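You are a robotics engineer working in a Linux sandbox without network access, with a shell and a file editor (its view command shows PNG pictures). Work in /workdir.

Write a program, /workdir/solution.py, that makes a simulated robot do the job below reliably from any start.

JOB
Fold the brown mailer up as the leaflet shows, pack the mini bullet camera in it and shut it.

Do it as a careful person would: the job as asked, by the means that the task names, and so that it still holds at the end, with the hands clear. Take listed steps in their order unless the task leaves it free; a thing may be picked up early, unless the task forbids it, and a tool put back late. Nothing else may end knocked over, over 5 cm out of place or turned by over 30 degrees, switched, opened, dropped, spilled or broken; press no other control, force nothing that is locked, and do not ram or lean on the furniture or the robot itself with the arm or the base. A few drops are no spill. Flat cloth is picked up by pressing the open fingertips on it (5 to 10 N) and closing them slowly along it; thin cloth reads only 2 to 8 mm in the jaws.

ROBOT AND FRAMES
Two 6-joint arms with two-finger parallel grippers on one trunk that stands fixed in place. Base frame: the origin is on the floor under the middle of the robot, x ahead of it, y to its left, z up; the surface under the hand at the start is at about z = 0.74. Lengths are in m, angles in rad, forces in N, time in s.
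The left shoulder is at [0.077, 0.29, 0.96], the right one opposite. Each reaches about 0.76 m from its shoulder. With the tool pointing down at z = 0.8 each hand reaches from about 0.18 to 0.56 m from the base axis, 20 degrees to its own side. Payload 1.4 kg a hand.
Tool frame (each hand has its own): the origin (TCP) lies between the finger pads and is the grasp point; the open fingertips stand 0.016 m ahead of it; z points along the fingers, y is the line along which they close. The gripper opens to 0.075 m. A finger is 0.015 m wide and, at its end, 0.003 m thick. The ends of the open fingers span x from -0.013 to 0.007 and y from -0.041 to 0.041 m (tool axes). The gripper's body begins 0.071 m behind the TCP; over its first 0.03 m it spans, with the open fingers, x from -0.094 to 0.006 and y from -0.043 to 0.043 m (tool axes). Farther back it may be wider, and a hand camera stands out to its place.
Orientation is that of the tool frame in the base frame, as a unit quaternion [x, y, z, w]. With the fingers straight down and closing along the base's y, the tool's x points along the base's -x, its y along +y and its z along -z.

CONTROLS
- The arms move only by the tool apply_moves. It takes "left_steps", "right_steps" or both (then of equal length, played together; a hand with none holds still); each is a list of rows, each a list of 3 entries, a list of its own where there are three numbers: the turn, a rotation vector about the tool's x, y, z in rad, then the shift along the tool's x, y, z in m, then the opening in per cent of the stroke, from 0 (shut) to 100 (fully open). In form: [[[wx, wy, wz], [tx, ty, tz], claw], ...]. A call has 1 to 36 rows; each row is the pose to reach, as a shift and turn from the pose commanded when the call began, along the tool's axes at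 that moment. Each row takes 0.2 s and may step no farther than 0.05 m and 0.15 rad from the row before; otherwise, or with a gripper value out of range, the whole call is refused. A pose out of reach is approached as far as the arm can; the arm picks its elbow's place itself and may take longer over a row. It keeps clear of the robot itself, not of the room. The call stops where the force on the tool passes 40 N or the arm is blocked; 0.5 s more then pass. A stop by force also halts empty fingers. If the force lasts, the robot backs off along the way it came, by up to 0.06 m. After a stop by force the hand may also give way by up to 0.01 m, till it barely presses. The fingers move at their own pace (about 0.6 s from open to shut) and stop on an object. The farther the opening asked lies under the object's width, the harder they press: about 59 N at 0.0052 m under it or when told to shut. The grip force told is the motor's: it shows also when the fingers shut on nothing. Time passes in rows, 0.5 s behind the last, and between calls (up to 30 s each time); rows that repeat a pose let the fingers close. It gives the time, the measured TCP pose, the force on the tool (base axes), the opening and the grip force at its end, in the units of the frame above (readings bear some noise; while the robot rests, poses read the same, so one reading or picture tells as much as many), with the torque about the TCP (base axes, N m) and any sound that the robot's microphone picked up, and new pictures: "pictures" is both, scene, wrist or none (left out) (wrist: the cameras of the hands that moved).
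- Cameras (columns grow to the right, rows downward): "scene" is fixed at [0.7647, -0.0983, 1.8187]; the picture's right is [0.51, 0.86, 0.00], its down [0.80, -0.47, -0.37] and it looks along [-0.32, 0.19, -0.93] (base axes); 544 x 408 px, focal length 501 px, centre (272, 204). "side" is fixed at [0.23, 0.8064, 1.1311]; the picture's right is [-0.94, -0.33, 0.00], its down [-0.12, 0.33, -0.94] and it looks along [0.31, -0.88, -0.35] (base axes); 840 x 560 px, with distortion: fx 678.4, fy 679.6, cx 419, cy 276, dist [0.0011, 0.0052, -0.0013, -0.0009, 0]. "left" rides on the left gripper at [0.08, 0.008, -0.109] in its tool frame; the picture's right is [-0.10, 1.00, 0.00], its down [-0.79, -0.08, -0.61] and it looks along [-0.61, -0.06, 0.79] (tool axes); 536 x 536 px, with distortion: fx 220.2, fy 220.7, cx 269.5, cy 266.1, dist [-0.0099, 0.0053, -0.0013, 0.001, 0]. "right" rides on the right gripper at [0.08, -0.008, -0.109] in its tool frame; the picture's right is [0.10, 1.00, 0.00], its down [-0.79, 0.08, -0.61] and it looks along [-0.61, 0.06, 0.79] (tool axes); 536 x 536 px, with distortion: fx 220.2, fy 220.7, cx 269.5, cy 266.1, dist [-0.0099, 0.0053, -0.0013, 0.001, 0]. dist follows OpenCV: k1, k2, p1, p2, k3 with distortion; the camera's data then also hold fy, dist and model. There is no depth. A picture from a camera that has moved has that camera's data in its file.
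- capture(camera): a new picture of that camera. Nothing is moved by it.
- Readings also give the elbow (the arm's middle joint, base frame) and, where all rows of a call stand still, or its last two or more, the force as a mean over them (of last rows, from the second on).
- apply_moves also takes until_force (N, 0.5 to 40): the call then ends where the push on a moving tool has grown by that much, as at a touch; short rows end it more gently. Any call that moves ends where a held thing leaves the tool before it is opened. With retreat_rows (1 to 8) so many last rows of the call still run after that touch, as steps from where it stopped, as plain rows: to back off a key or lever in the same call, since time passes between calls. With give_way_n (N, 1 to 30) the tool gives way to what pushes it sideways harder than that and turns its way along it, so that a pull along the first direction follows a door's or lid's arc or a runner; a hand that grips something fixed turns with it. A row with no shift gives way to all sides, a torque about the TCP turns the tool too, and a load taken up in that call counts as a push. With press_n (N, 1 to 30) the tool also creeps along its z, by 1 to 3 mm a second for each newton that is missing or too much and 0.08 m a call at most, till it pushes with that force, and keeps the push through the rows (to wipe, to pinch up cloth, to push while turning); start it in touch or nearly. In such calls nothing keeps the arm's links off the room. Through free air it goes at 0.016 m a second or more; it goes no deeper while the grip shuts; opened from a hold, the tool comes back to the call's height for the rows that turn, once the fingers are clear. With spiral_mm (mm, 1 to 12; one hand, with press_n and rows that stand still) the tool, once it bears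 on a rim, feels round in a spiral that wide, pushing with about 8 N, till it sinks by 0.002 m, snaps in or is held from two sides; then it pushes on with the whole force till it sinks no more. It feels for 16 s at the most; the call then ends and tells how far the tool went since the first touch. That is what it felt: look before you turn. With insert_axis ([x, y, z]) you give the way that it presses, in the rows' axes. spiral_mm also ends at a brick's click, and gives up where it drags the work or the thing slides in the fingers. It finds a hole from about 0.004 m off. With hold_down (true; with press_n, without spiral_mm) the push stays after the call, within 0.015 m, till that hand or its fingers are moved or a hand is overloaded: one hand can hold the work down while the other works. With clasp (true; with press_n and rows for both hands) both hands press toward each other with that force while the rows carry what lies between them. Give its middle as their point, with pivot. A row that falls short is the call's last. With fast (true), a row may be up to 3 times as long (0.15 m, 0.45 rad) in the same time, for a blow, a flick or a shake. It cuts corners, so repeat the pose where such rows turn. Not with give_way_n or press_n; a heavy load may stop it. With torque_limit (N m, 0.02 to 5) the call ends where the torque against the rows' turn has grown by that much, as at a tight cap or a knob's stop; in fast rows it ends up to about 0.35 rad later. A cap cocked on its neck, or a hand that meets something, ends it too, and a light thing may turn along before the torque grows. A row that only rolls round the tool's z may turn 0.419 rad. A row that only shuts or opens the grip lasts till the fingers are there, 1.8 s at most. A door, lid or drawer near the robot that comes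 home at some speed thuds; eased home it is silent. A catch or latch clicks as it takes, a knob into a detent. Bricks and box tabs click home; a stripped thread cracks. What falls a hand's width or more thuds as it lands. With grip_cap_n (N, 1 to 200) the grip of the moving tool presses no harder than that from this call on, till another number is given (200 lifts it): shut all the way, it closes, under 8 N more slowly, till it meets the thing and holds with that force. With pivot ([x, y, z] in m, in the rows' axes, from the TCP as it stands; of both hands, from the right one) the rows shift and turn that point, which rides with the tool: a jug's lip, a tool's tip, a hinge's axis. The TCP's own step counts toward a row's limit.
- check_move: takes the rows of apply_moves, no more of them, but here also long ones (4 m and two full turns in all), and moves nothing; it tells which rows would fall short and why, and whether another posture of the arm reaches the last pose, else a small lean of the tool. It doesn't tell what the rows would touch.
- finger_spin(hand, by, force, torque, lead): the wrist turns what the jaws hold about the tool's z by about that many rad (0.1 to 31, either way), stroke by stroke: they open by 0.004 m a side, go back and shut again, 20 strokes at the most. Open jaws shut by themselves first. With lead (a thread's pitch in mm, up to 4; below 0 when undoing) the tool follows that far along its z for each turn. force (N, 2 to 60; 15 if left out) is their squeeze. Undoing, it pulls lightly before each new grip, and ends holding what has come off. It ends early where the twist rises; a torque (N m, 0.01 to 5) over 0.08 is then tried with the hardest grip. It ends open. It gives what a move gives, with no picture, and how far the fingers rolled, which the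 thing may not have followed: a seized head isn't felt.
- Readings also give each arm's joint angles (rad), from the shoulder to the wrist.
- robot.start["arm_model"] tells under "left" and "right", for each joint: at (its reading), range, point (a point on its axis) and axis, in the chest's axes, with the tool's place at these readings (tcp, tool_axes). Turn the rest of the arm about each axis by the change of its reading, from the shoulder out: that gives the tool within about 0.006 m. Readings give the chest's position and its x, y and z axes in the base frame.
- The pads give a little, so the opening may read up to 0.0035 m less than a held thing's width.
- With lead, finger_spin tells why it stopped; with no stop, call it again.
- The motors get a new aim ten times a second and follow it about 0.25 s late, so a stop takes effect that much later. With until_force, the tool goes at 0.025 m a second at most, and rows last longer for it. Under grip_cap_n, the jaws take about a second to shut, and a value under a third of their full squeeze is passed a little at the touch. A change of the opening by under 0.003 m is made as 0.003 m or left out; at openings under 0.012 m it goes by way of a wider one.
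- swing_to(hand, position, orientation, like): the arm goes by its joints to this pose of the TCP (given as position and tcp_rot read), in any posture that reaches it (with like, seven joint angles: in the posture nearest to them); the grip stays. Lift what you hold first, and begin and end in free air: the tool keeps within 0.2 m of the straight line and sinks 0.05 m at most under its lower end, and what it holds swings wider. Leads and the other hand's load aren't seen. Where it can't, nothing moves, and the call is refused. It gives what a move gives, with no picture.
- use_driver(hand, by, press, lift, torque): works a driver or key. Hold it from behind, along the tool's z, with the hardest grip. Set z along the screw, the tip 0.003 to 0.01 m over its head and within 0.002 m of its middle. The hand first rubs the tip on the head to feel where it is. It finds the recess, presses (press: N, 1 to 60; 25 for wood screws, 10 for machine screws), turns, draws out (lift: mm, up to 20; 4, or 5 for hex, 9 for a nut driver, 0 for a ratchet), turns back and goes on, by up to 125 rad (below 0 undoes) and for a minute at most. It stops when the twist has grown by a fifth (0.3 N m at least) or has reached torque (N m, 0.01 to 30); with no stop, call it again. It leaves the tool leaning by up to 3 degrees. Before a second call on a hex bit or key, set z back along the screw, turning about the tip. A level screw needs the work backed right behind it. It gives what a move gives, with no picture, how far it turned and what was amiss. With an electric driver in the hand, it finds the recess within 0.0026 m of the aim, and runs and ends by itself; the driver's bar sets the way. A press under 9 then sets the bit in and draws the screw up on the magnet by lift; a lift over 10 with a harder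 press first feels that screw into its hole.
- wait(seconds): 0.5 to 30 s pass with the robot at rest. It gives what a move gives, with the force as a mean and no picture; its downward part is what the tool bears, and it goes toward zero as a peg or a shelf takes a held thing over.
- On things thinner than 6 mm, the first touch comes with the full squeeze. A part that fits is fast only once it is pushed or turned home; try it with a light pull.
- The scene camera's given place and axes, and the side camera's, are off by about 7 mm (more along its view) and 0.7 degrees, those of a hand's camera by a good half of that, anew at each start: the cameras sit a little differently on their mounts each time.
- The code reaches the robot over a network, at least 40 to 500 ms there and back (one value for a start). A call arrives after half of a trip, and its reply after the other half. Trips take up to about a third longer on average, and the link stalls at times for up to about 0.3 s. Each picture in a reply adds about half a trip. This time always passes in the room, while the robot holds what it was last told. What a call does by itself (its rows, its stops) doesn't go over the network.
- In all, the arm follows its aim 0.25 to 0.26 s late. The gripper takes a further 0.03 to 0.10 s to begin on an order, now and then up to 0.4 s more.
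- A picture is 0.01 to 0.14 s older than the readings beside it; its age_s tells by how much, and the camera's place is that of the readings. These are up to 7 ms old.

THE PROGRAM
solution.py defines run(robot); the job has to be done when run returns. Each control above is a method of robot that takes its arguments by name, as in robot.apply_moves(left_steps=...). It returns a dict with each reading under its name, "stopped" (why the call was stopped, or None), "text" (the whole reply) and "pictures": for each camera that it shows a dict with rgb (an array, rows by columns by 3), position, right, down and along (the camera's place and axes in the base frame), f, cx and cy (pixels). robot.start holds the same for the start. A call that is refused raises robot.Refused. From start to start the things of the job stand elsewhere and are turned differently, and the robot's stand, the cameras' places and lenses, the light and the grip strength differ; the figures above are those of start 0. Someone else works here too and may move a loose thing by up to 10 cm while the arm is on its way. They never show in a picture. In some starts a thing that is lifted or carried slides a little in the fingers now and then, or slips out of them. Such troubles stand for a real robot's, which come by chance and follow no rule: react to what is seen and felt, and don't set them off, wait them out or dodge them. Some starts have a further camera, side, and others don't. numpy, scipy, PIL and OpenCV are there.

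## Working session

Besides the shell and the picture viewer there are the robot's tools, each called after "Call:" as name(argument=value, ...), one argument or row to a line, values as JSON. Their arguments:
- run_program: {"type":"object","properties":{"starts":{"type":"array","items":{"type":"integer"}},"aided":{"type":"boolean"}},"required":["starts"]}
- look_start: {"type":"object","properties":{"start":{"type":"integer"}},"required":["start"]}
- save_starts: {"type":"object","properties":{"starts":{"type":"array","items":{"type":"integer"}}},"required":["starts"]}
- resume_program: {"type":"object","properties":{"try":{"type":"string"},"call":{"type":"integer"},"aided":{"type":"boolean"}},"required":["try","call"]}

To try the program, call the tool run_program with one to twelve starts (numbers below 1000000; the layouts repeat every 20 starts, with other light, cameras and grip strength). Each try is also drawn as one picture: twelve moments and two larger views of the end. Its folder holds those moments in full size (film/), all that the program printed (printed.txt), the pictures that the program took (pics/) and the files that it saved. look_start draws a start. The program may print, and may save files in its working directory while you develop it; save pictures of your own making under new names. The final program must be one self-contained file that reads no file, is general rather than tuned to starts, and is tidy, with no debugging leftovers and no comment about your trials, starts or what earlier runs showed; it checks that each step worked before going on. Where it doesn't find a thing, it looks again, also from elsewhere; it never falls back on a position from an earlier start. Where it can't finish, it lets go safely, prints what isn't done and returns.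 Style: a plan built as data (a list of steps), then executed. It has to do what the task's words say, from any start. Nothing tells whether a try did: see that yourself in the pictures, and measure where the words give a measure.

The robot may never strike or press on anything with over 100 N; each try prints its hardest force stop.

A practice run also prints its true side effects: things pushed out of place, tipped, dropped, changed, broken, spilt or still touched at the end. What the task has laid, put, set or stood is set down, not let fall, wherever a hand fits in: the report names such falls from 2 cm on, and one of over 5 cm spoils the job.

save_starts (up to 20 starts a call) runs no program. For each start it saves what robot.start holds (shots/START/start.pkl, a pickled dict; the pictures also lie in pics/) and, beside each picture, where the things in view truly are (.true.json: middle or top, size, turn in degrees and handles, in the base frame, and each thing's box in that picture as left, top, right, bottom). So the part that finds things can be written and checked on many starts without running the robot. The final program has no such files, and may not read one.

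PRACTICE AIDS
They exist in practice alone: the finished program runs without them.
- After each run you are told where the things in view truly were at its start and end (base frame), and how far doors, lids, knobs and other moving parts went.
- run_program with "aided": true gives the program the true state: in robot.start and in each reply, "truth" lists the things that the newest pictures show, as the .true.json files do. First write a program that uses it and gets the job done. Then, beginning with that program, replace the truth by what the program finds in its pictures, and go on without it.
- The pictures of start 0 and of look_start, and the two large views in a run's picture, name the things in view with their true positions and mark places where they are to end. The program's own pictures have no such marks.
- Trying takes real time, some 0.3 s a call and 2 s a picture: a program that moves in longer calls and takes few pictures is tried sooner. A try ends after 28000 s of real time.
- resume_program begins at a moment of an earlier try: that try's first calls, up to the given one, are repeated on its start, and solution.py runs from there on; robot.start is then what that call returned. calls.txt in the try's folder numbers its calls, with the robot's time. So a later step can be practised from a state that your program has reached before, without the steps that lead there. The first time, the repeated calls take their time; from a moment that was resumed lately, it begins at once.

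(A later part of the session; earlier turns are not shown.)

```bash
cd /workdir; cat src/d_steps.py
```

```text
# ---------------------------------------------------------------- the hands' ways

FINGER = 3.0        # the thickness of a fingertip
CAP = 10
BLADE = np.vstack([np.linspace((tip, y, 16), (root, 2 * y, -71), 40) for tip, root in [(5, 6), (-9, -60)] for y in (-FINGER, FINGER)])


def stance(lean=0.0, tilt=0.0, roll=90.0, azimuth=0.0):
    """The hand leans toward the azimuth and tilts to the right of it; with a roll of +-90 its jaws close along the azimuth."""
    return turn(z=azimuth) @ turn(y=lean) @ turn(x=tilt) @ turn(z=roll)


def steps_between(first, last, step):
    return np.linspace(first, last, int(np.ceil(abs(last - first) / step)) + 1)


def pinch_ways(mailer, name, along, flip, lean, dip, tilt=0.0, press=23.0):
    """Bends a flap up with one hand: one fingertip stands behind the crease, the other takes the edge, and the hand rolls."""
    crease, length, angle = mailer.crease(name), PANELS[name].length, mailer.angles[name]
    inset = min(STROKE - 7 - length * cos(angle), 28)
    level = -dip if length * sin(angle) < 6 else 2

    def pinch(roll, width, push=0.0, lift=0.0):
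        return aim(crease, (-inset, along, CARD / 2 + lift), stance(-roll, tilt, 90 * flip), width, flip, (0, 0, -push))

    depth = length * sin(angle - max(level, -2)) - inset * sin(level)
    rolling = []
    for roll in [*np.arange(level, 4, 0.8), *steps_between(4, lean, 3)]:
        slope = np.degrees(np.arcsin(min((depth + inset * sin(roll)) / length, 0.8)))
        rolling.append(pinch(roll, length * cos(slope) + inset * cos(roll), press - max(roll, 0) / 6).opened(0))
    return {'above': [pinch(level, STROKE, lift=20 + length * sin(angle))],
            'land': [pinch(level, STROKE, press)],
            'shut': rolling[:1], 'roll': rolling[1:], 'unroll': [pinch(lean / 2, STROKE, 14)],
            'leave': [pinch(0, STROKE, 4), pinch(0, STROKE, lift=length + 10)]}


@dataclass
class Grip:
    """How a hand holds a panel by its edge: where its fingertips are, and how it is tilted in the panel's plane."""
    side: str
    panel: str
    out: float
    along: float = 0.0
    tilt: float = 0.0
    flip: int = 1

    def on(self, mailer, width=0.0, press=0.0, moment=np.zeros(3)):
        face = mailer.face(self.panel)
        return aim(face, (self.out, self.along, 0), stance(90, self.tilt, 90 * self.flip), width,
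                   force=face[2, :3] * -press, moment=moment @ face[:3, :3])


def bearing(state, name, out, along, attitude, push=0.0, width=0.0, finger=0):
    """A finger bears on a flap's outer face, its tip behind the point (out, along); `attitude` is in the mailer's frame."""
    face = state.face(name)
    point = place(inverse(state.frame) @ face, (out, along, 0))
    tool = aim(state.frame, point, attitude, width, finger).tool
    blade = place(inverse(face) @ tool, BLADE * (1, 0.5 if finger else 1, 1) + (0, finger * (width + FINGER) / 2, 0))
    low, high = PANELS[name].bounds
    over = np.all((blade[:, :2] > low) & (blade[:, :2] < high), axis=1)
    tool = shift(*-face[:3, 2] * (blade[over, 2].max() + CARD / 2)) @ tool
    tool = shift(z=max(0, TABLE_Z + 6 - place(tool, TIP)[2])) @ tool
    force = face[:3, 2] * push
    return Aim(tool, width, force, np.cross(tool[:3, :3] @ (TIP + (0, finger * width / 2, 0)), force))


def hold_ways(mailer, side, u, v, tilt=30.0, lean=0.0, press=25.0):
    """The shut fingers press the floor down, from the hand's own side."""
    s = SIDES[side]

    def at(push=0.0):
        return aim(mailer.frame, (u, s * v, CARD), stance(lean, -s * tilt, -90 * s), force=(0, 0, -push))

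    return {'above': [at().moved(z=70).drawn_back(20)], 'land': [at(press)], 'leave': [at(), at().moved(z=70).drawn_back(30)]}


def raise_ways(mailer, station, final, angle, tilt, flip):
    """Raises the back wall by its left ear: the mailer slides to its station, then the ear straightens as the wall comes over."""
    name = 'left back ear'
    grip = Grip('left', name, 27, -4, tilt, flip)

    def at(wall, part=1.0):
        state = mailer.toward(station, part).folded({'back wall': wall, name: np.interp(wall, (36, 92), (angle, 0))})
        return grip.on(state, press=wall / 15, moment=-state.crease('back wall')[:3, 1] * 1.5 * mailer.spring('back wall', wall))

    sliding = [at(np.interp(part, (0, 1), (mailer.angles['back wall'], 36)), part) for part in np.linspace(0, 1, 7)]
    upright = mailer.toward(station, 1).folded({'back wall': 77, name: 16})
    easing = [grip.on(upright.folded({'back wall': wall, name: (118 - wall) / 3}), press=wall / 30) for wall in (118, 104, 90, 78)]
    easing += [grip.on(upright.toward(final, part)) for part in (0.5, 1)]
    reach, opened = Aim(sliding[0].tool, 64), Aim(easing[-1].tool, 30)
    return {'above': [reach.moved(z=50)], 'reach': [reach], 'shut': sliding[:1], 'slide': sliding[1:],
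            'rise': [at(wall) for wall in steps_between(42, 104, 6)], 'over': [at(wall) for wall in steps_between(110, 130, 7)],
            'ease': easing, 'open': [opened], 'leave': [opened.drawn_back(45), opened.drawn_back(45).moved(-90, 50, 15)]}


def front_wall_ways(mailer, side, along=48, tilt=22):
    """Pushes the lifted front wall up and over, and presses it down so far that it stays upright."""
    name, s = 'front wall', SIDES[side]

    def at(angle, push=True):
        attitude = stance(np.interp(angle, (30, 70, 130), (-27, -12, -5)), -s * tilt, -90 * s)
        state = mailer.folded({name: angle})
        goal = bearing(state, name, np.interp(angle, (25, 60), (47, 41)), -s * along, attitude)
        force = state.face(name)[:3, 2] * max(mailer.spring(name, angle), 0) / 46 - (0, 0, np.interp(angle, (130, 158), (0, 14)))
        return goal.pushing(force * push)

    first, outward = at(mailer.angles[name]), mailer.crease(name)[:3, 0]
    last = at(88, False).moved(*14 * outward)
    return {'above': [first.moved(*12 * outward + (0, 0, 40))], 'reach': [first.moved(*12 * outward), first.moved(*3 * outward)],
            'sweep': [at(angle) for angle in steps_between(mailer.angles[name], 158, 7)[1:]],
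            'leave': [at(angle, False) for angle in (145, 130, 115, 100)] + [last, last.moved(z=45)]}


def nudge_ways(mailer, side, angle):
    """Pushes the front wall to an angle near its own, from the inside or from the outside."""
    s = SIDES[side]
    inward = 1 if angle > mailer.angles['front wall'] else -1

    def at(wall, clear=0.0):
        face = mailer.folded({'front wall': wall}).face('front wall')
        u, _, z = place(inverse(mailer.frame) @ face, (52, 0, 0))
        return aim(mailer.frame, (u - inward * (6 + clear), s * 45, z - 10), stance(-8, -s * 22, -90 * s))

    first = at(mailer.angles['front wall'], 14)
    return {'above': [first.moved(z=45)], 'reach': [first], 'sweep': [at(angle).pushing(mailer.frame[:3, 0] * 3 * inward)],
            'leave': [first, first.moved(z=45)]}


EAR_STANCE = {'back': ((-12, -28, -28), (42, 36, 5), (0, 0, 0)), 'front': ((-12, -5, 0), (30, 34, 30), (90, 90, 90))}


def ear_ways(mailer, side, wall, most=157):
    """Sweeps an ear round to the inner face of its wall, pushing low so that the wall stays where it is."""
    name, s, back = f'{side} {wall} ear', SIDES[side], 1 if wall == 'back' else -1

    def at(angle, push=True):
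        force = push * max(mailer.spring(name, angle), 0) / 30
        lean, tilt, roll = (np.interp(angle, (0, 60, 150), keys) for keys in EAR_STANCE[wall])
        height = np.interp(angle, (40, 110), (8 if wall == 'back' else -4, -7))
        return bearing(mailer.folded({name: angle}), name, 36, -s * back * height, stance(lean, -s * tilt, -s * roll), force)

    first, last = at(mailer.angles[name]), at(75, False)
    behind = first.moved(*-15 * mailer.face(name)[:3, 2])
    clear = last.moved(*mailer.frame[:3, 1] * s * 12)
    return {'above': [behind.drawn_back(70)], 'reach': [behind, first],
            'sweep': [at(angle) for angle in steps_between(mailer.angles[name], most, 10)[1:]],
            'leave': [at(angle, False) for angle in (135, 115, 95)] + [clear, clear.drawn_back(60)]}


def tipped(mailer, side, angle):
    """The mailer, tipped about the edge of its floor on that side."""
    s = SIDES[side]
    return Mailer(mailer.frame @ shift(y=s * 93) @ turn(x=-s * angle) @ shift(y=-s * 93), mailer.angles)


def upright_ways(mailer, side, press=20.0):
    """Takes a folded back ear and presses it down on the floor, which holds the mailer and keeps its back wall upright."""
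    name, s = f'{side} back ear', SIDES[side]
    grip = Grip(side, name, 28, -s * 2, s * 48, -s)
    reach = grip.on(mailer, 36)
    walls = steps_between(mailer.angles['back wall'], 91, 8)
    states = [mailer.folded({'back wall': wall, name: ear}) for wall, ear in zip(walls, np.linspace(mailer.angles[name], 86, len(walls)))]
    rising = [grip.on(state, press=push) for state, push in zip(states, np.linspace(3, press, len(walls)))]
    opened = grip.on(states[-1], 30)
    return {"above": [reach.drawn_back(45)], "reach": [reach], "shut": rising[:1], 'rise': rising[1:],
            'tip': [grip.on(tipped(states[-1], side, 9), press=8)], 'level': rising[-1:],
            'ease': [grip.on(states[-1].folded({'back wall': 85}), press=7)],
            'open': [opened], 'leave': [opened.drawn_back(60)]}


def steady_ways(mailer, side, press=10.0):
    """Takes the mailer by a finished side."""
    s = SIDES[side]

    def at(state, width=0.0, push=0.0):
        return aim(state.frame, (-4, s * 90, 22), stance(-32, 0, 0), width, force=(0, 0, -push))

    reach = at(mailer, 40)
    return {'above': [reach.drawn_back(65)], 'reach': [reach], 'shut': [at(mailer)], 'rise': [at(mailer, push=press)],
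            'tip': [at(tipped(mailer, side, 9), push=press / 2)], 'level': [at(mailer, push=press)], 'ease': [at(mailer, push=press)],
            'open': [at(mailer), reach], 'leave': [reach.drawn_back(70)]}


def roll_ways(mailer, side, u=-8.0):
    """Lifts a side by its inner wall and rolls it over the ears; the jaws open round it on the way and squeeze it home."""
    s = SIDES[side]
    names = [f'{side} {part}' for part in ('outer wall', 'wall top', 'inner wall')]
    rest = [mailer.angles[name] for name in names]

    def at(angles, out, lean, tilt, width, push):
        state = mailer.folded(dict(zip(names, np.maximum(angles, rest))))
        return bearing(state, names[2], out, -s * u, stance(-lean, -s * tilt, 0), push, width, -s)

    keys = np.array(ROLL)
    path = [at(key[:3], *key[3:]) for key in keys]
    outward = s * mailer.frame[:3, 1]
    first = path[0]
    opened = Aim(path[-1].tool, 34)
    return {'above': [first.moved(*40 * outward + (0, 0, 40))], 'reach': [first.moved(*40 * outward), first],
            'sweep': path[1:-4], 'squeeze': path[-4:], 'open': [opened], 'leave': [opened.drawn_back(70)]}


ROLL = [  # the three creases; where the finger bears; lean, tilt, opening; push
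    (12, 6, 6, 35, 5, 42, 0, 0), (24, 7, 7, 36, 8, 42, 0, 1), (36, 7, 7, 37, 11, 42, 0, 1), (48, 7, 7, 37, 14, 40, 0, 1),
    (60, 7, 7, 37, 18, 38, 0, 1), (72, 7, 7, 36, 22, 36, 0, 1), (84, 7, 7, 35, 26, 34, 0, 1), (92, 10, 10, 34, 30, 32, 10, 2),
    (92, 28, 12, 35, 32, 32, 35, 2), (92, 46, 12, 36, 32, 30, 56, 2), (92, 64, 12, 37, 32, 28, 58, 2), (91, 82, 12, 38, 32, 24, 56, 2),
    (90, 92, 24, 39, 32, 18, 50, 2), (90, 92, 42, 40, 32, 12, 41, 2), (90, 92, 58, 42, 32, 6, 31, 2),
    (90, 90, 72, 43, 32, 2, 23, 2), (90, 90, 84, 43, 32, 0, 14, 0)]


def carry_states(mailer, station, limit=np.inf):
    """The mailer on its way to another place, never farther out than `limit`."""
    distance, angle = gap(mailer.frame, mailer.toward(station, 1).frame)
    states = [mailer.toward(station, part) for part in steps_between(0, 1, 1 / max(distance / 30, angle / 8, 1))]
    return [Mailer(shift(x=min(0, limit - state.corners()[:, 0].max())) @ state.frame, state.angles) for state in states]


class Job:
    def pinch_up(self, side, name, along, lean=38, flips=(-1, 1), tilts=(0, -10, 10, -20, 20)):
        arms = self.arms
        for dip in (4, 6.5, 2.5):
            ways = easiest(side, partial(pinch_ways, self.mailer, name, along, lean=lean, dip=dip), tilt=tilts, flip=flips)
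            arms.travel(side, *ways['above'], 60)
            higher = arms.press(side, *ways['land'])
            ways = {key: [replace(goal, tool=shift(z=higher) @ goal.tool) for goal in way] for key, way in ways.items()}
            self.say(side, 'land %.1f' % higher)
            arms.move(side, ways['shut'], pace=100, rest=3, grip=CAP)
            caught = arms.width(side) > 30
            self.say(side, 'shut')
            if caught:
                arms.move(side, ways['roll'])
                self.say(side, 'roll', (90, 5, (0, 0, 50), .35))
                caught = arms.width(side) > 25
                arms.move(side, ways['unroll'], pace=30)
            arms.move(side, ways['leave'], pace=30)
            self.look()
            if caught:
                return
        raise Trouble(f'the {name} does not come up')

    def drag_ways(self, station, limit, angle, tilt, flip=-1):
        name = 'left back ear'
        grip = Grip('left', name, (4 + 20 * cos(angle)) / sin(angle), 6, tilt, flip)
        taken = self.mailer.folded({name: angle})
        open_hand = grip.on(taken, 40)
        outward = taken.crease(name)[:3, 0] * 35
        states = carry_states(taken, station, limit)
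        bends = np.linspace(taken.angles[name], 98, len(states))
        carried = [grip.on(state.folded({name: bend}), press=3) for state, bend in zip(states, bends)]
        return {'above': [open_hand.moved(*outward + (0, 0, 45))], 'reach': [open_hand.moved(*outward), open_hand],
                'shut': [grip.on(taken, press=1)], 'carry': carried,
                'open': [grip.on(states[-1].folded({name: 65}), 50)], 'leave': [grip.on(states[-1].folded({name: 65}), 50).drawn_back(70)]}

    def drag(self, station):
        arms, side = self.arms, 'left'
        limit = self.mailer.corners()[:, 0].max() + 5
        ways = easiest(side, partial(self.drag_ways, station, limit), angle=(45, 55), tilt=(0, -10, 10, -20, 20, -30, 30), flip=(-1, 1))
        arms.travel(side, *ways['above'], 60)
        arms.move(side, ways['reach'], pace=12)
        self.say(side, 'reach', (0, 10, (84, 110, 30), .2))
        arms.move(side, ways['shut'], pace=100, rest=3, grip=200)
        self.say(side, 'shut', (0, 10, (84, 110, 30), .2))
        arms.move(side, ways['carry'])
        self.say(side, 'carried', (200, 25))
        arms.move(side, ways['open'] + ways['leave'])
        self.say(side, 'free')

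    def raise_back(self, station, final):
        arms, side = self.arms, 'left'
        ways = easiest(side, partial(raise_ways, self.mailer, station, final), angle=(70,), tilt=(42,), flip=(-1,))
        print(why(side, ways))
        arms.travel(side, *ways['above'], 70)
        arms.move(side, ways['reach'], pace=12)
        arms.move(side, ways['shut'], pace=100, rest=3, grip=200)
        self.say(side, 'shut', (90, 10, (84, 110, 50), .35))
        rest = self.mailer.angles['back wall']
        arms.move(side, ways['slide'])
        self.say(side, 'slid')
        hold = hold_ways(self.mailer, 'right', -28, -10, 25, -10, 20)
        arms.travel('right', *hold['above'], 70)
        arms.press('right', *hold['land'])
        arms.move(side, ways['rise'])
        self.say(side, 'half', (150, 30, (54, 60, 80), .45))
        arms.move('right', [hold['leave'][0], hold['leave'][0].moved(-30, -40, 70), hold['leave'][0].moved(-50, -150, 120)])
        arms.move(side, ways['over'])
        arms.settle(side, 16, 2)
        self.say(side, 'raised', (-10, 20, (54, 60, 80), .45))
        arms.move(side, ways['ease'])
        arms.move(side, ways['open'], rest=3)
        arms.move(side, ways['leave'])
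        self.say(side, 'free', (-10, 20, (54, 60, 80), .45))

    def hold(self, side, u, v, **how):
        self.held = hold_ways(self.mailer, side, u, v, **how)
        self.arms.travel(side, *self.held['above'], 90)
        self.arms.press(side, *self.held['land'])

    def let_go(self, side):
        self.arms.move(side, self.held['leave'], pace=30)
        self.arms.travel(side, self.held['leave'][-1].moved(-20, 130 * SIDES[side], 50))

    def sweep(self, side, ways, view=None, most=12):
        arms = self.arms
        if ease(side, sum(ways.values(), [])) < 0.5: print('TIGHT', why(side, ways))
        arms.travel(side, *ways['above'], 80)
        arms.move(side, ways['reach'], pace=15)
        arms.move(side, ways['sweep'])
        if most: arms.settle(side, most)
        if 'squeeze' in ways:
            self.say(side, 'round')
            arms.move(side, ways['squeeze'], rest=2, grip=200)
        self.say(side, 'swept', view)
        arms.move(side, ways['leave'], pace=25)
        self.say(side, 'free')

    def upright(self, side, make=upright_ways):
        arms = self.arms
        self.held = ways = make(self.mailer, side)
        print(why(side, ways))
        arms.travel(side, *ways['above'], 90)
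        arms.move(side, ways['reach'], pace=12)
        arms.move(side, ways['shut'], pace=100, rest=3, grip=200)
        self.say(side, 'shut')
        arms.move(side, ways['rise'])
        self.say(side, 'upright', (-100, 15, (0, -90, 80), .45))

    def roll(self, side):
        arms = self.arms
        ways = roll_ways(self.mailer, side)
        print(why(side, ways))
        view = (178, 8, (0, 90 * SIDES[side], 60), .3)
        arms.travel(side, *ways['above'], 80)
        arms.move(OTHER[side], self.held['tip'], pace=10)
        arms.move(side, ways['reach'], pace=15)
        self.say(side, 'under', view)
        arms.move(OTHER[side], self.held['level'], pace=10)
        self.say(side, 'level', view)
        arms.move(side, ways['sweep'][:7], pace=10)
        arms.move(OTHER[side], self.held['ease'], pace=10)
        self.say(side, 'eased', view)
        for part in (ways['sweep'][7:10], ways['sweep'][10:], ways['squeeze'][:2], ways['squeeze'][2:]):
            arms.move(side, part, pace=10, grip=200)
            self.say(side, 'roll', view)
        arms.move(side, [arms.arm[side].aim.opened(0)], rest=3, grip=200)
        self.say(side, 'squeezed', view)
        arms.move(side, ways['open'], rest=2)
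        arms.move(side, ways['leave'])
        self.say(side, 'free', view)
```

```bash
cd /workdir; for f in dev/sim.py dev/truthjob.py dev/off.py dev/h.py dev/build.py dev/st.py dev/mc.py dev/crop.py dev/x1.py dev/x4.py dev/x10.py dev/x13.py; do echo "### $f"; cat $f; done
```

```text
### dev/sim.py
"""Offline stand-in for the robot and the mailer, built from measurements."""
import numpy as np, mujoco, cv2, pickle
exec(open('/workdir/dev/lib.py').read())
TH=2.8
def panels():
    P=[('floor',None,None,None,0,[(-54,-93.3),(54,-93.3),(54,93.3),(-54,93.3)]),
       ('front wall','floor',(-54,0),(0,1),180,[(-54,-90),(-54,90),(-112,90),(-112,-90)]),
       ('back wall','floor',(54,0),(0,-1),180,[(54,-90),(54,90),(112,90),(112,-90)]),
       ('lid','back wall',(112,0),(0,-1),164,[(112,-82),(112,82),(216.6,82),(216.6,-82)]),
       ('tuck flap','lid',(216.6,0),(0,-1),156,[(216.6,78),(250,77),(262,72),(267.5,60),(267.5,-60),(262,-72),(250,-77),(216.6,-78)])]
    for n,s in(('left',1),('right',-1)):
        m=lambda L:[(u,v*s) for u,v in L]
        for e,t in(('front',-1),('back',1)):
            P.append((f'{n} {e} ear',e+' wall',(83*t,90*s),(s,0),53,m([(57*t,90),(110*t,90),(110*t,113),(95*t,138),(60*t,138),(57*t,135)])))
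        P+=[(n+' outer wall','floor',(0,93.3*s),(s,0),110,m([(-55,93.3),(55,93.3),(55,151.3),(-55,151.3)])),
            (n+' wall top',n+' outer wall',(0,151.3*s),(s,0),102,m([(-51.4,151.3),(51.4,151.3),(51.4,158),(-51.4,158)])),
            (n+' inner wall',n+' wall top',(0,158*s),(s,0),102,m([(-51,158),(51,158),(48,213),(-48,213)])),
            (n+' lid wing','lid',(162,82*s),(s,0),96,m([(114,82),(120,101),(136,119),(160,131),(193,131),(210,82)]))]
    return P
PAN=panels()
def f(v): return ' '.join('%.6g'%x for x in np.ravel(v))
def build(B,mu,thick):
    A=[];ch={}
    for p in PAN: ch.setdefault(p[1],[]).append(p)
    def body(p):
        n,par,piv,ax,L,poly=p; V=[(u/1e3,v/1e3,z/1e3) for u,v in poly for z in(0,TH)]
        A.append(f'<mesh name="{n}" vertex="{f(V)}"/>')
        j='<freejoint/>' if par is None else f'<joint name="{n}" pos="{f([piv[0]/1e3,piv[1]/1e3,TH/2e3])}" axis="{f([*ax,0])}" range="-3.1 3.1" stiffness="1" damping="{.00004*L}" armature="2e-5"/>'
        at='' if par else f'pos="{f(B[:3,3])}" quat="{f(np.roll(Rot.from_matrix(B[:3,:3]).as_quat(),1))}"'
        return f'<body name="{n}" {at}>{j}<geom name="{n}" type="mesh" mesh="{n}" density="170" rgba=".8 .6 .35 1"/>'+''.join(body(c) for c in ch.get(n,[]))+'</body>'
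    box=body(PAN[0]); arms='';act='';eq=''
    for s in(1,-1):
        V=[(x,s*y,z) for x,z,t in[(.005,.016,.003),(-.009,.016,.003),(-.06,-.071,thick),(.006,-.071,thick)] for y in(0,t)]
        A.append(f'<mesh name="fin{s}" vertex="{f(V)}"/>')
    for h in('left','right'):
        P,Ax,T0=CH[h]; x=''; b=2 if h=='left' else 4
        G=f'contype="{b}" conaffinity="{7-b}" rgba=".3 .3 .35 1" mass="0"'
        geo=['',f'<geom type="capsule" size=".035" fromto="{f([*P[1],*P[2]])}" {G}/>',f'<geom type="capsule" size=".03" fromto="{f([*(P[2]+[.03,0,.06]),*P[3]])}" {G}/>',f'<geom type="capsule" size=".033" fromto="{f([*P[3],*(P[4]-[.02,0,0])])}" {G}/><geom name="{h} wristmotor" type="cylinder" size=".034" fromto="{f([*(P[5]*[1,1,0]+[.035,0,P[4][2]]),*(P[5]*[1,1,0]+[.102,0,P[4][2]])])}" {G}/>','','']
        for j in range(6):
            x+=f'<body name="{h}{j}" gravcomp="1"><inertial pos="{f(P[min(j+1,5)] if j<5 else P[5]-[0,0,.04])}" mass="{[.2,1.2,.9,.45,.35,.5][j]}" diaginertia=".001 .001 .001"/><joint name="{h}{j}" pos="{f(P[j])}" axis="{f(Ax[j])}" ref="{ZERO[j]}" armature="{.032 if j<3 else .0018}" frictionloss="{BAND[j]*KP[j]}" solreffriction=".004 1" solimpfriction=".999 .9999 .001"/>'+geo[j]
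            act+=f'<position joint="{h}{j}" kp="{KP[j]}" kv="{5 if j<3 else 1}"/>'
        x+=f'<body name="{h} hand" pos="{f(T0[:3,3])}" quat="0 0 1 0"><geom name="{h} body" type="box" pos="-.044 0 -.086" size=".05 .043 .015" {G}/><geom name="{h} body2" type="box" pos="-.044 0 -.095" size=".025 .055 .008" {G}/><geom name="{h} motor" type="cylinder" size=".034" fromto="-.044 0 -.1 -.044 0 -.16" {G}/><geom name="{h} stalk" type="capsule" size=".006" fromto="-.02 0 -.12 .08 0 -.12" {G}/><geom name="{h} cam" type="sphere" size=".018" pos=".088 0 -.118" {G}/>'
        for s in(1,-1):
            x+=f'<body gravcomp="1"><inertial pos="0 0 0" mass=".05" diaginertia="1e-5 1e-5 1e-5"/><joint name="{h}f{s}" type="slide" axis="0 {s} 0" range="0 .0375" armature=".5"/><geom name="{h} finger{"A" if s>0 else "B"}" type="mesh" mesh="fin{s}" priority="1" solimp=".9995 .9999 .0002" friction="{mu}" {G}/></body>'
        arms+=x+'</body>'*7
        act+=f'<position joint="{h}f1" kp="45000" kv="300" forcerange="-118 118"/>'; eq+=f'<joint joint1="{h}f1" joint2="{h}f-1" solref=".004 1"/>'
    return f'''<mujoco><compiler angle="radian"/><option timestep=".001" integrator="implicitfast" cone="elliptic" impratio="10"><flag multiccd="enable"/></option>
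<default><geom friction=".35" solref=".004 1" solimp=".98 .999 .0005" contype="1" conaffinity="7"/></default><asset>{''.join(A)}</asset>
<worldbody><geom name="table" type="plane" pos="0 0 .74" size="2 2 .1" friction=".5" rgba=".9 .9 .85 1"/><geom name="platform" type="box" pos="0 0 .855" size=".16 .45 .035" contype="1" conaffinity="1" rgba=".2 .2 .2 1"/>{box}{arms}</worldbody><actuator>{act}</actuator><equality>{eq}</equality></mujoco>'''
class Sim:
    class Refused(Exception): pass
    def __init__(s,B,sets={},mu=.8,keep=.63,k=3.2,thick=.006,err=np.eye(4)):
        s.m=m=mujoco.MjModel.from_xml_string(build(B,mu,thick)); s.d=d=mujoco.MjData(m); s.keep=keep; s.err=err
        s.names=[p[0] for p in PAN[1:]]; s.j=np.array([m.joint(n).id for n in s.names]); s.a=m.jnt_qposadr[s.j]; s.k=np.array([p[4] for p in PAN[1:]])*k/1e3
        x=np.radians([sets.get(n,0) for n in s.names]); d.qpos[s.a]=x; s.rest=x/1.12; s.anch=x+s.rest*.04
        m.jnt_stiffness[s.j]=4*s.k; s.top=np.where(np.abs(x)>.01,np.abs(x)/keep+.3,0); s.cmd={}; s.q={}; s.claw={}; s.cap={}; s.shots=[]; s.lock={}
        s.qa={h:[m.joint(f'{h}{j}').qposadr[0] for j in range(6)] for h in CH}
        for i,h in enumerate(CH):
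            s.q[h]=np.array([.3,.265,1.524,1.347,1.559,.3]); s.cmd[h]=fk(h,s.q[h]); d.qpos[s.qa[h]]=s.q[h]; d.ctrl[7*i:7*i+7]=[*s.q[h],.0375]; s.claw[h]=100; s.cap[h]=59
            for t in(1,-1): d.joint(f'{h}f{t}').qpos=.0375
        s.run(.3,{h:s.q[h] for h in CH}); s.start=s.reply()
    def run(s,t,goal):
        m,d=s.m,s.d; n=int(round(t/.005)); y=np.radians(17.2)
        for i in range(n):
            for k,h in enumerate(CH):
                q=s.q[h]+(goal[h]-s.q[h])*(i+1)/n; d.ctrl[7*k:7*k+6]+=(q-d.ctrl[7*k:7*k+6])*.05
                v=.0002 if s.cap[h]<59 else .0003; c=d.ctrl[7*k+6]; now=d.joint(h+'f1').qpos[0]
                d.ctrl[7*k+6]=max(c+np.clip((s.claw[h]*.000375 if s.claw[h]>0 else -.003)-c,-v,v),now-s.cap[h]*2/45000)
            x=d.qpos[s.a]; s.rest=np.minimum(np.maximum(s.rest,s.keep*(x-y)/1.12),np.maximum((x+1.07*y)/.88,x+y)); b=np.abs(s.rest)*.04+1e-4
            s.top=np.maximum(s.top,np.maximum(np.abs(x),y)); m.jnt_stiffness[s.j]=4*s.k*y/(s.top-s.keep*(s.top-y)/1.12+.12*s.keep*(s.top-y)/1.12)*np.interp(s.top,(y,2.2),(1,.6))
            s.anch=np.clip(s.anch,x-b,x+b); m.qpos_spring[s.a]=(s.rest+3*s.anch)/4
            for h in CH:
                ids=[s.names.index(f'{h} {n}') for n in('outer wall','wall top','inner wall')]; a=x[ids]
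                e=np.array([93.3,1.4])+sum(L*np.array([np.cos(t),np.sin(t)]) for L,t in zip((58,6.7,55),np.cumsum(a)))
                if abs(e[0]-86.6)<2 and e[1]<6 and h not in s.lock: s.lock[h]=1; s.heard='heard: click, click '
                if h in s.lock: m.qpos_spring[s.a[ids]]=np.pi/2; m.jnt_stiffness[s.j[ids]]=10
            mujoco.mj_step(m,d,5)
        s.q=dict(goal)
    def apply_moves(s,left_steps=None,right_steps=None,grip_cap_n=None,pictures=None):
        S={h:r for h,r in(('left',left_steps),('right',right_steps)) if r}; C=dict(s.cmd)
        for h in S:
            if grip_cap_n: s.cap[h]=min(59,grip_cap_n)
        for i in range(len(next(iter(S.values())))):
            g=dict(s.q)
            for h in S:
                w,t,c=S[h][i]; s.cmd[h]=C[h]@pose(t,rv(w)); g[h]=ik(h,s.cmd[h],s.q[h]); s.claw[h]=c
            s.run(.2,g); s.watch()
        s.run(.7,s.q); return s.reply()
    bad=(); heard=''
    def watch(s):
        for a,b,F,p in s.contacts():
            if any(k in a+b for k in('body','motor','stalk','cam','platform','?')) or(a[:4]!=b[:4] and 'finger' in a and 'finger' in b): s.bad=tuple({*s.bad,a+'/'+b})
    def contacts(s):
        o=[];F=np.zeros(6)
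        for i,c in enumerate(s.d.contact):
            mujoco.mj_contactForce(s.m,s.d,i,F)
            if F[0]>.02: o.append((s.m.geom(c.geom1).name or '?',s.m.geom(c.geom2).name or '?',c.frame.reshape(3,3).T@F[:3],c.pos.copy()))
        return o
    def box(s): b=s.d.body('floor'); return pose(b.xpos,b.xmat.reshape(3,3))
    def touch(s):
        I=inv(s.box()); D={}
        for a,b,F,p in s.contacts():
            if a=='table' and 'finger' not in b: continue
            D.setdefault((a,b),[]).append((F,p))
        sh=lambda n:''.join(w[0] for w in n.split())+(n[-1] if 'finger' in n else '')
        return '; '.join('%s>%s @%s F%s'%(sh(a),sh(b),f(np.round(ap(I,np.mean([p for F,p in v],0))*1e3)),f(np.round(I[:3,:3]@sum(F for F,p in v),1)+0)) for(a,b),v in D.items())
    def reply(s):
        r={'t':s.d.time,'stopped':None,'text':'','pictures':{}}
        for k,h in enumerate(CH):
            q=s.d.qpos[s.qa[h]]; T,J=fk(h,q,True); F=-np.linalg.solve(J.T,KP*(s.q[h]-q))
            r.update({h+'_position':T[:3,3],h+'_tcp_rot':Rot.from_matrix(T[:3,:3]).as_quat(),h+'_joint angles':np.insert(q,2,0),h+'_width':2*s.d.joint(h+'f1').qpos[0],h+'_grip_force':max(0,-s.d.actuator_force[7*k+6]/2),h+'_contact_force':F[:3],h+'_ft_torque':F[3:]})
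        B=s.box()@s.err; r['truth']=[{'name':'brown mailer','centre':B[:3,3],'yaw':np.degrees(np.arctan2(B[1,0],B[0,0]))-90}]+[{'name':n,'now':np.degrees(s.d.qpos[a])} for n,a in zip(s.names,s.a)]
        if s.bad: r['text']='HIT '+' '.join(s.bad); s.bad=()
        r['text']=s.heard+r['text']; s.heard=''
        return r
    def swing_to(s,hand,position,orientation,like=None):
        s.cmd[hand]=pose(position,Rot.from_quat(orientation).as_matrix()); s.run(.6,{**s.q,hand:ik(hand,s.cmd[hand],s.q[hand])}); s.run(.5,s.q); return s.reply()
    def capture(s,camera): return s.reply()
    def wait(s,seconds): s.run(min(seconds,1),s.q); return s.reply()
    def snap(s,az=200,el=25,at=(0,0,60),span=.42,n=300):
        B=s.box(); c=ap(B,np.array(at)/1e3); a,e=np.radians([az,el]); back=B[:3,:3]@[np.cos(a)*np.cos(e),np.sin(a)*np.cos(e),np.sin(e)]; D=1.5
        r=np.cross([0,0,1],back); r/=np.linalg.norm(r); dn=np.cross(r,back); g=(np.arange(n)-n/2)/n*span/D; X,Y=np.meshgrid(g,g)
        V=(-back+X[...,None]*r+Y[...,None]*dn).reshape(-1,3); ids=np.zeros(n*n,'i4'); dist=np.zeros(n*n); N=np.zeros(n*n*3)
        s.m.geom_group[s.m.geom('platform').id]=1
        mujoco.mj_multiRay(s.m,s.d,c+back*D,V.ravel(),np.array([1,0,0,0,0,0],'u1'),1,-1,ids,dist,N,n*n,10.)
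        im=s.m.geom_rgba[ids,:3]*(.55+.45*np.abs(N.reshape(-1,3)@(.5*back+[0,0,.6]+.3*r)))[:,None]; im[ids<0]=1; im=im.reshape(n,n,3); I=ids.reshape(n,n)
        im[(I!=np.roll(I,1,0))|(I!=np.roll(I,1,1))]*=.4; s.shots.append((np.clip(im,0,1)*255).astype('u1')[...,::-1])
    def sheet(s,cols=4):
        S=s.shots+[s.shots[0]*0]*(-len(s.shots)%min(cols,len(s.shots))); cv2.imwrite('/workdir/dev/m.png',np.vstack([np.hstack(S[i:i+cols]) for i in range(0,len(S),cols)]))
### dev/truthjob.py
def why(side,ways):
    o=[]
    for k,p in ways.items():
        Q=np.array([sum(motor_joints(side,g)) for g in p]); M=np.minimum(Q-LOWER,UPPER-Q); i,j=np.unravel_index(M.argmin(),M.shape)
        o.append('%s[%d] j%d%s %.2f r%.0f'%(k,i,j+1,'+' if UPPER[j]-Q[i,j]<Q[i,j]-LOWER[j] else '-',M[i,j],min(map(room,p))))
    return ' | '.join(o)
def short(n): return ''.join(w[0] for w in n.split())
def fmt(v,d=0): return ' '.join('%.*f'%(d,x) for x in np.ravel(v)).replace('-0 ','0 ')
class TruthJob(Job):
    cams=['scene','side']
    def __init__(s,robot):
        s.arms=Arms(robot); s.robot=robot; s.mailer=Mailer(np.eye(4)); s.sim=type(robot).__name__=='Sim'; s.verbose=True; s.take(robot.start)
        if s.sim:
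            mv=s.arms.move
            def move(*a,**k):
                mv(*a,**k)
                if s.arms.reading['text']: print('   !!',s.arms.reading['text'])
            s.arms.move=move
    def take(s,r):
        for t in r['truth']:
            n=t['name'].replace('brown mailer ','')
            if n=='brown mailer': s.mailer.frame=shift(*np.multiply(t['centre'][:2],1000),TABLE_Z)@turn(z=t['yaw']+90)
            elif 'now' in t: s.mailer.angles[n]=t['now']
            elif 'camera' in n: s.item=t
    def look(s,side=None,*a,**k):
        for c in s.cams: s.take(s.robot.capture(camera=c))
    def mark(s,name):
        if s.sim: return
        import pickle
        st={'n':s.robot.n,'frame':s.mailer.frame,'angles':s.mailer.angles,'arm':{h:{**vars(a),'aim':vars(a.aim)} for h,a in s.arms.arm.items()}}
        pickle.dump(st,open('state_%s.pkl'%name,'wb')); print('MARK',name,'call',s.robot.n)
    def restore(s,st):
        s.robot.n=st['n']; s.mailer=Mailer(st['frame'],st['angles'])
        for h,a in s.arms.arm.items(): vars(a).update(st['arm'][h]); a.aim=Aim(**a.aim)
    def say(s,side,label='',snap=None):
        s.look(side); a=s.arms; I=inverse(s.mailer.frame); T=I@a.tool(side); C=I@a.arm[side].aim.tool; r=a.reading
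        print(label,'| tip',fmt(place(T,TIP)),'err',fmt(place(T,TIP)-place(C,TIP)),'| F',fmt(I[:3,:3]@r.get(side+'_mean force',r[side+'_contact_force'])),'w %.0f g %.0f |'%(a.width(side),r[side+'_grip_force']),
              ' '.join('%s=%.0f'%(short(n),v) for n,v in s.mailer.angles.items() if abs(v)>.7),'| box',fmt([*s.mailer.frame[:2,3],heading(s.mailer.frame)]))
        if s.sim and s.verbose and s.robot.touch(): print('      ',s.robot.touch())
        if s.sim and snap is not None: s.robot.snap(*snap)
class Counted:
    def __init__(s,r): s.r=r; s.n=0; s.log=[]; s.J=None; s.start=r.start; s.Refused=r.Refused
    def __getattr__(s,k):
        f=getattr(s.r,k)
        def g(**a):
            s.n+=1; o=f(**a)
            s.log.append(dict(n=s.n,k=k,a=a,o={x:y for x,y in o.items() if x!='pictures'},arm={h:dict(cmd=m.commanded,aim=vars(m.aim),off=m.offsets) for h,m in s.J.arms.arm.items()} if s.J else None))
            for w in('click','thud','crack','sound'):
                if w in o['text']: print('   HEARD',[l for l in o['text'].split('\n') if w in l]); break
            return o
        return g
DQ0={'left':np.radians([.53,-.51,1.55,-3.38,.29,1.2]),'right':np.radians([-.13,-.19,1.42,-1.93,-.68,-1.91])}
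def run(robot):
    import pickle
    J=TruthJob(Counted(robot)); J.robot.J=J
    for h in SIDES: J.arms.arm[h].offsets=DQ0[h]; a=J.arms.arm[h]; a.aim=Aim(J.arms.tool(h),a.aim.width)
    if STATE: J.restore(pickle.loads(STATE))
    try: go(J)
    except (Trouble,robot.Refused) as e: print('TROUBLE',str(e)[:600])
    finally: pickle.dump(J.robot.log,open('log.pkl','wb'))
### dev/off.py
"""off.py exp.py: runs go(J) on the stand-in"""
exec(open('/workdir/dev/h.py').read()); SETUP=((401,100,10),{}); exec(open(sys.argv[1]).read())
S,J=start(*SETUP[0],SETUP[1]); J.verbose='-v' in sys.argv
try: go(J)
except Trouble as e: print('TROUBLE',e)
if S.shots: S.sheet()
### dev/h.py
"""Harness: loads src/*.py into one namespace with the stand-in."""
import sys,copy,pickle,glob,time,numpy as np
SIMNS={}; exec(open('/workdir/dev/sim.py').read(),SIMNS)
for _f in sorted(glob.glob('/workdir/src/*.py')): exec(compile(open(_f).read(),_f,'exec'),globals())
exec(open('/workdir/dev/truthjob.py').read())
def start(x,y,yaw,sets={},**kw):
    S=SIMNS['Sim'](SIMNS['pose']([x/1e3,y/1e3,.74],SIMNS['Rz'](yaw)),sets,**kw); return S,TruthJob(S)
LAY=[(401,100,10),(338,140,-38),(272,145,-11),(380,175,27),(336,168,12),(297,50,-5),(384,150,22),(422,157,32),(282,57,-18),(405,43,27),(301,111,16),(365,201,10),(325,133,-12),(249,291,-17),(415,76,-34),(379,108,-35),(341,141,-12),(399,140,35),(321,131,30),(349,166,5)]
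def mailer_at(x,y,yaw,ang={}): return Mailer(shift(x,y,TABLE_Z)@turn(z=yaw)).folded(ang)
def flat(w): return [g for v in w.values() for g in v]
def rank(side,make,n=3,**ch):
    R=[]
    for v in product(*ch.values()):
        p=flat(make(**dict(zip(ch,v)))); R.append((round(ease(side,p),1),round(reach_margin(side,p),2),round(min(map(room,p))),v))
    return sorted(R,key=lambda r:-r[0])[:n]
### dev/build.py
"""build.py exp.py [state.pkl]: makes an aided dev solution.py"""
import sys,glob,py_compile
st=open(sys.argv[2],'rb').read() if len(sys.argv)>2 else None
open('/workdir/solution.py','w').write('\n\n'.join(open(f).read() for f in sorted(glob.glob('/workdir/src/*.py'))+['/workdir/dev/truthjob.py',sys.argv[1]])+'\nSTATE=%r\n'%st)
py_compile.compile('/workdir/solution.py',doraise=True)
### dev/st.py
"""st.py run n: resume state at call n (the next call must be a capture) -> dev/state.pkl"""
exec(open('/workdir/dev/h.py').read())
L=pickle.load(open(glob.glob(f'/workdir/runs/{sys.argv[1]}_*/log.pkl')[0],'rb')); n=int(sys.argv[2])
J=TruthJob.__new__(TruthJob); J.mailer=Mailer(np.eye(4))
for e in L:
    if e['n']<=n+2 and 'truth' in e['o']: J.take(e['o'])
e=[e for e in L if e['n']==n+1][0]
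st={'n':n,'frame':J.mailer.frame,'angles':J.mailer.angles,'arm':{h:dict(side=h,offsets=a['off'],commanded=a['cmd'],aim=a['aim'],joints=backward(h,a['aim']['tool'])-a['off'],drag=np.zeros(6)) for h,a in e['arm'].items()}}
pickle.dump(st,open('/workdir/dev/state.pkl','wb')); print(e['k'],{short(k):round(v) for k,v in J.mailer.angles.items()})
### dev/mc.py
"""mc.py exp.py [n]: runs go(J) on the stand-in under perception errors; prints result(J)"""
import io,contextlib,multiprocessing as mp,sys,os
os.environ['OMP_NUM_THREADS']=os.environ['OPENBLAS_NUM_THREADS']='1'
exec(open('/workdir/dev/h.py').read()); ERR=4; CASES=[{}]
def result(J): return ' '.join('%s=%.0f'%(short(n),v) for n,v in J.mailer.angles.items() if abs(v)>3)
exec(open(sys.argv[1]).read())
def one(a):
    case,i=a; globals().update(case); r=np.random.default_rng(i); e=r.uniform(-1,1,3)*[ERR,ERR,ERR/2]*(i>0)
    S,J=start(*SETUP[0],SETUP[1],err=SIMNS['pose'](np.r_[e[:2],0]/1e3,SIMNS['Rz'](r.uniform(-1.5,1.5)*(i>0))),mu=r.uniform(.7,1.2) if i else 1); J.verbose=False
    global TABLE_Z; TABLE_Z=740+e[2]; J.look()
    o=io.StringIO(); t=''
    with contextlib.redirect_stdout(o):
        try: go(J)
        except Trouble as x: t=' TROUBLE %s'%x
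    J.look(); hits={w for l in o.getvalue().split('\n') if '!!' in l for w in [l[10:]]}
    return '%s e=%s | %s%s %s'%(case or '',fmt(e),result(J),t,' HIT '+max(hits,key=len) if hits else '')
with mp.Pool(2) as p:
    for l in p.imap(one,[(c,i) for c in CASES for i in range(int(sys.argv[2]) if len(sys.argv)>2 else 4)]): print(l,flush=True)
### dev/crop.py
"""crop.py run cam x y z half zoom idx... : crops pictures round a base point (mm)"""
import sys,json,glob,numpy as np,cv2
run,cam=sys.argv[1:3]; P=np.array(sys.argv[3:6],float)/1e3; half=int(sys.argv[6]); zoom=float(sys.argv[7]); cols=int(sys.argv[8])
F=sorted(glob.glob(f'/workdir/runs/{run}_*/pics/*_{cam}.png')); idx=[int(i) for i in sys.argv[9:]] or range(len(F)); O=[]
for i in idx:
    j=json.load(open(F[i][:-4]+'.json')); d=P-j['position']; z=d@j['along']; u=j['cx']+j['f']*(d@j['right'])/z; v=j['cy']+j['f']*(d@j['down'])/z
    im=cv2.warpAffine(cv2.imread(F[i]),np.array([[zoom,0,(half-u)*zoom],[0,zoom,(half*.8-v)*zoom]]),(int(2*half*zoom),int(1.6*half*zoom)),flags=cv2.INTER_CUBIC)
    im=(255*(im/255.)**.75).astype('u1'); cv2.putText(im,F[i][-12:-4],(3,12),0,.4,(0,255,255)); O.append(im)
O+=[O[0]*0]*(-len(O)%min(cols,len(O))); cv2.imwrite('/workdir/dev/m.png',np.vstack([np.hstack(O[i:i+cols]) for i in range(0,len(O),cols)]))
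### dev/x1.py
def go(J):
    J.look()
    J.pinch_up('left','left back ear',6)
    J.mark('pinched')
    J.drag((350,80,42))
    J.mark('dragged')
    J.raise_back((355,30,0))
    J.mark('back')
### dev/x4.py
def go(J):
    J.look()
    for i in range(2): J.pinch_up('left','front wall',-40,33,(1,)); print(J.mailer.angles['front wall'])
    J.arms.travel('left',J.arms.arm['left'].aim.moved(0,100,30))
    J.hold('right',15,40)
    J.look()
    J.sweep('left',front_wall_ways(J.mailer,'left'),(90,15,(0,0,70),.4))
    J.mark('front')
    for w in('front','back'):
        J.sweep('left',ear_ways(J.mailer,'left',w),(150,50,(0,40,50),.4))
    J.arms.travel('left',J.arms.arm['left'].aim.moved(-40,130,30))
    J.let_go('right'); J.mark('leftears')
SETUP=((419,11,-6),{'left back ear':19,'back wall':70})
### dev/x10.py
SETUP=((422,11,-12),{'front wall':69,'back wall':58,'left back ear':20})
def ears(J,side):
    s=SIDES[side]
    for w in('front','back'): J.sweep(side,ear_ways(J.mailer,side,w,{'front':148,'back':160}[w]))
def park(J,side):
    J.arms.travel(side,J.arms.arm[side].aim.moved(-40,SIDES[side]*130,30))
    J.let_go(OTHER[side])
def go(J):
    J.look()
    if J.sim: J.hold('right',15,40)
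    J.held=hold_ways(J.mailer,'right',15,40)
    J.mailer.angles['front wall']=55
    J.sweep('left',front_wall_ways(J.mailer,'left'),None,24)
    J.sweep('left',nudge_ways(J.mailer,'left',64),None,0)
    ears(J,'left'); park(J,'left'); J.mark('leftears')
    J.hold('left',15,50); ears(J,'right'); J.sweep('right',nudge_ways(J.mailer,'right',98),None,0); park(J,'right'); J.mark('ears')
    J.upright('right'); J.mark('upright')
    J.roll('left'); J.mark('rolled')
### dev/x13.py
SETUP=((420,11,-9),{'front wall':88,'back wall':90,'left front ear':89,'right front ear':84,'left back ear':89,'right back ear':85,'left outer wall':90,'left wall top':90,'left inner wall':90})
def go(J):
    J.look()
    J.upright('left',steady_ways)
    J.roll('right'); J.mark('both')
```

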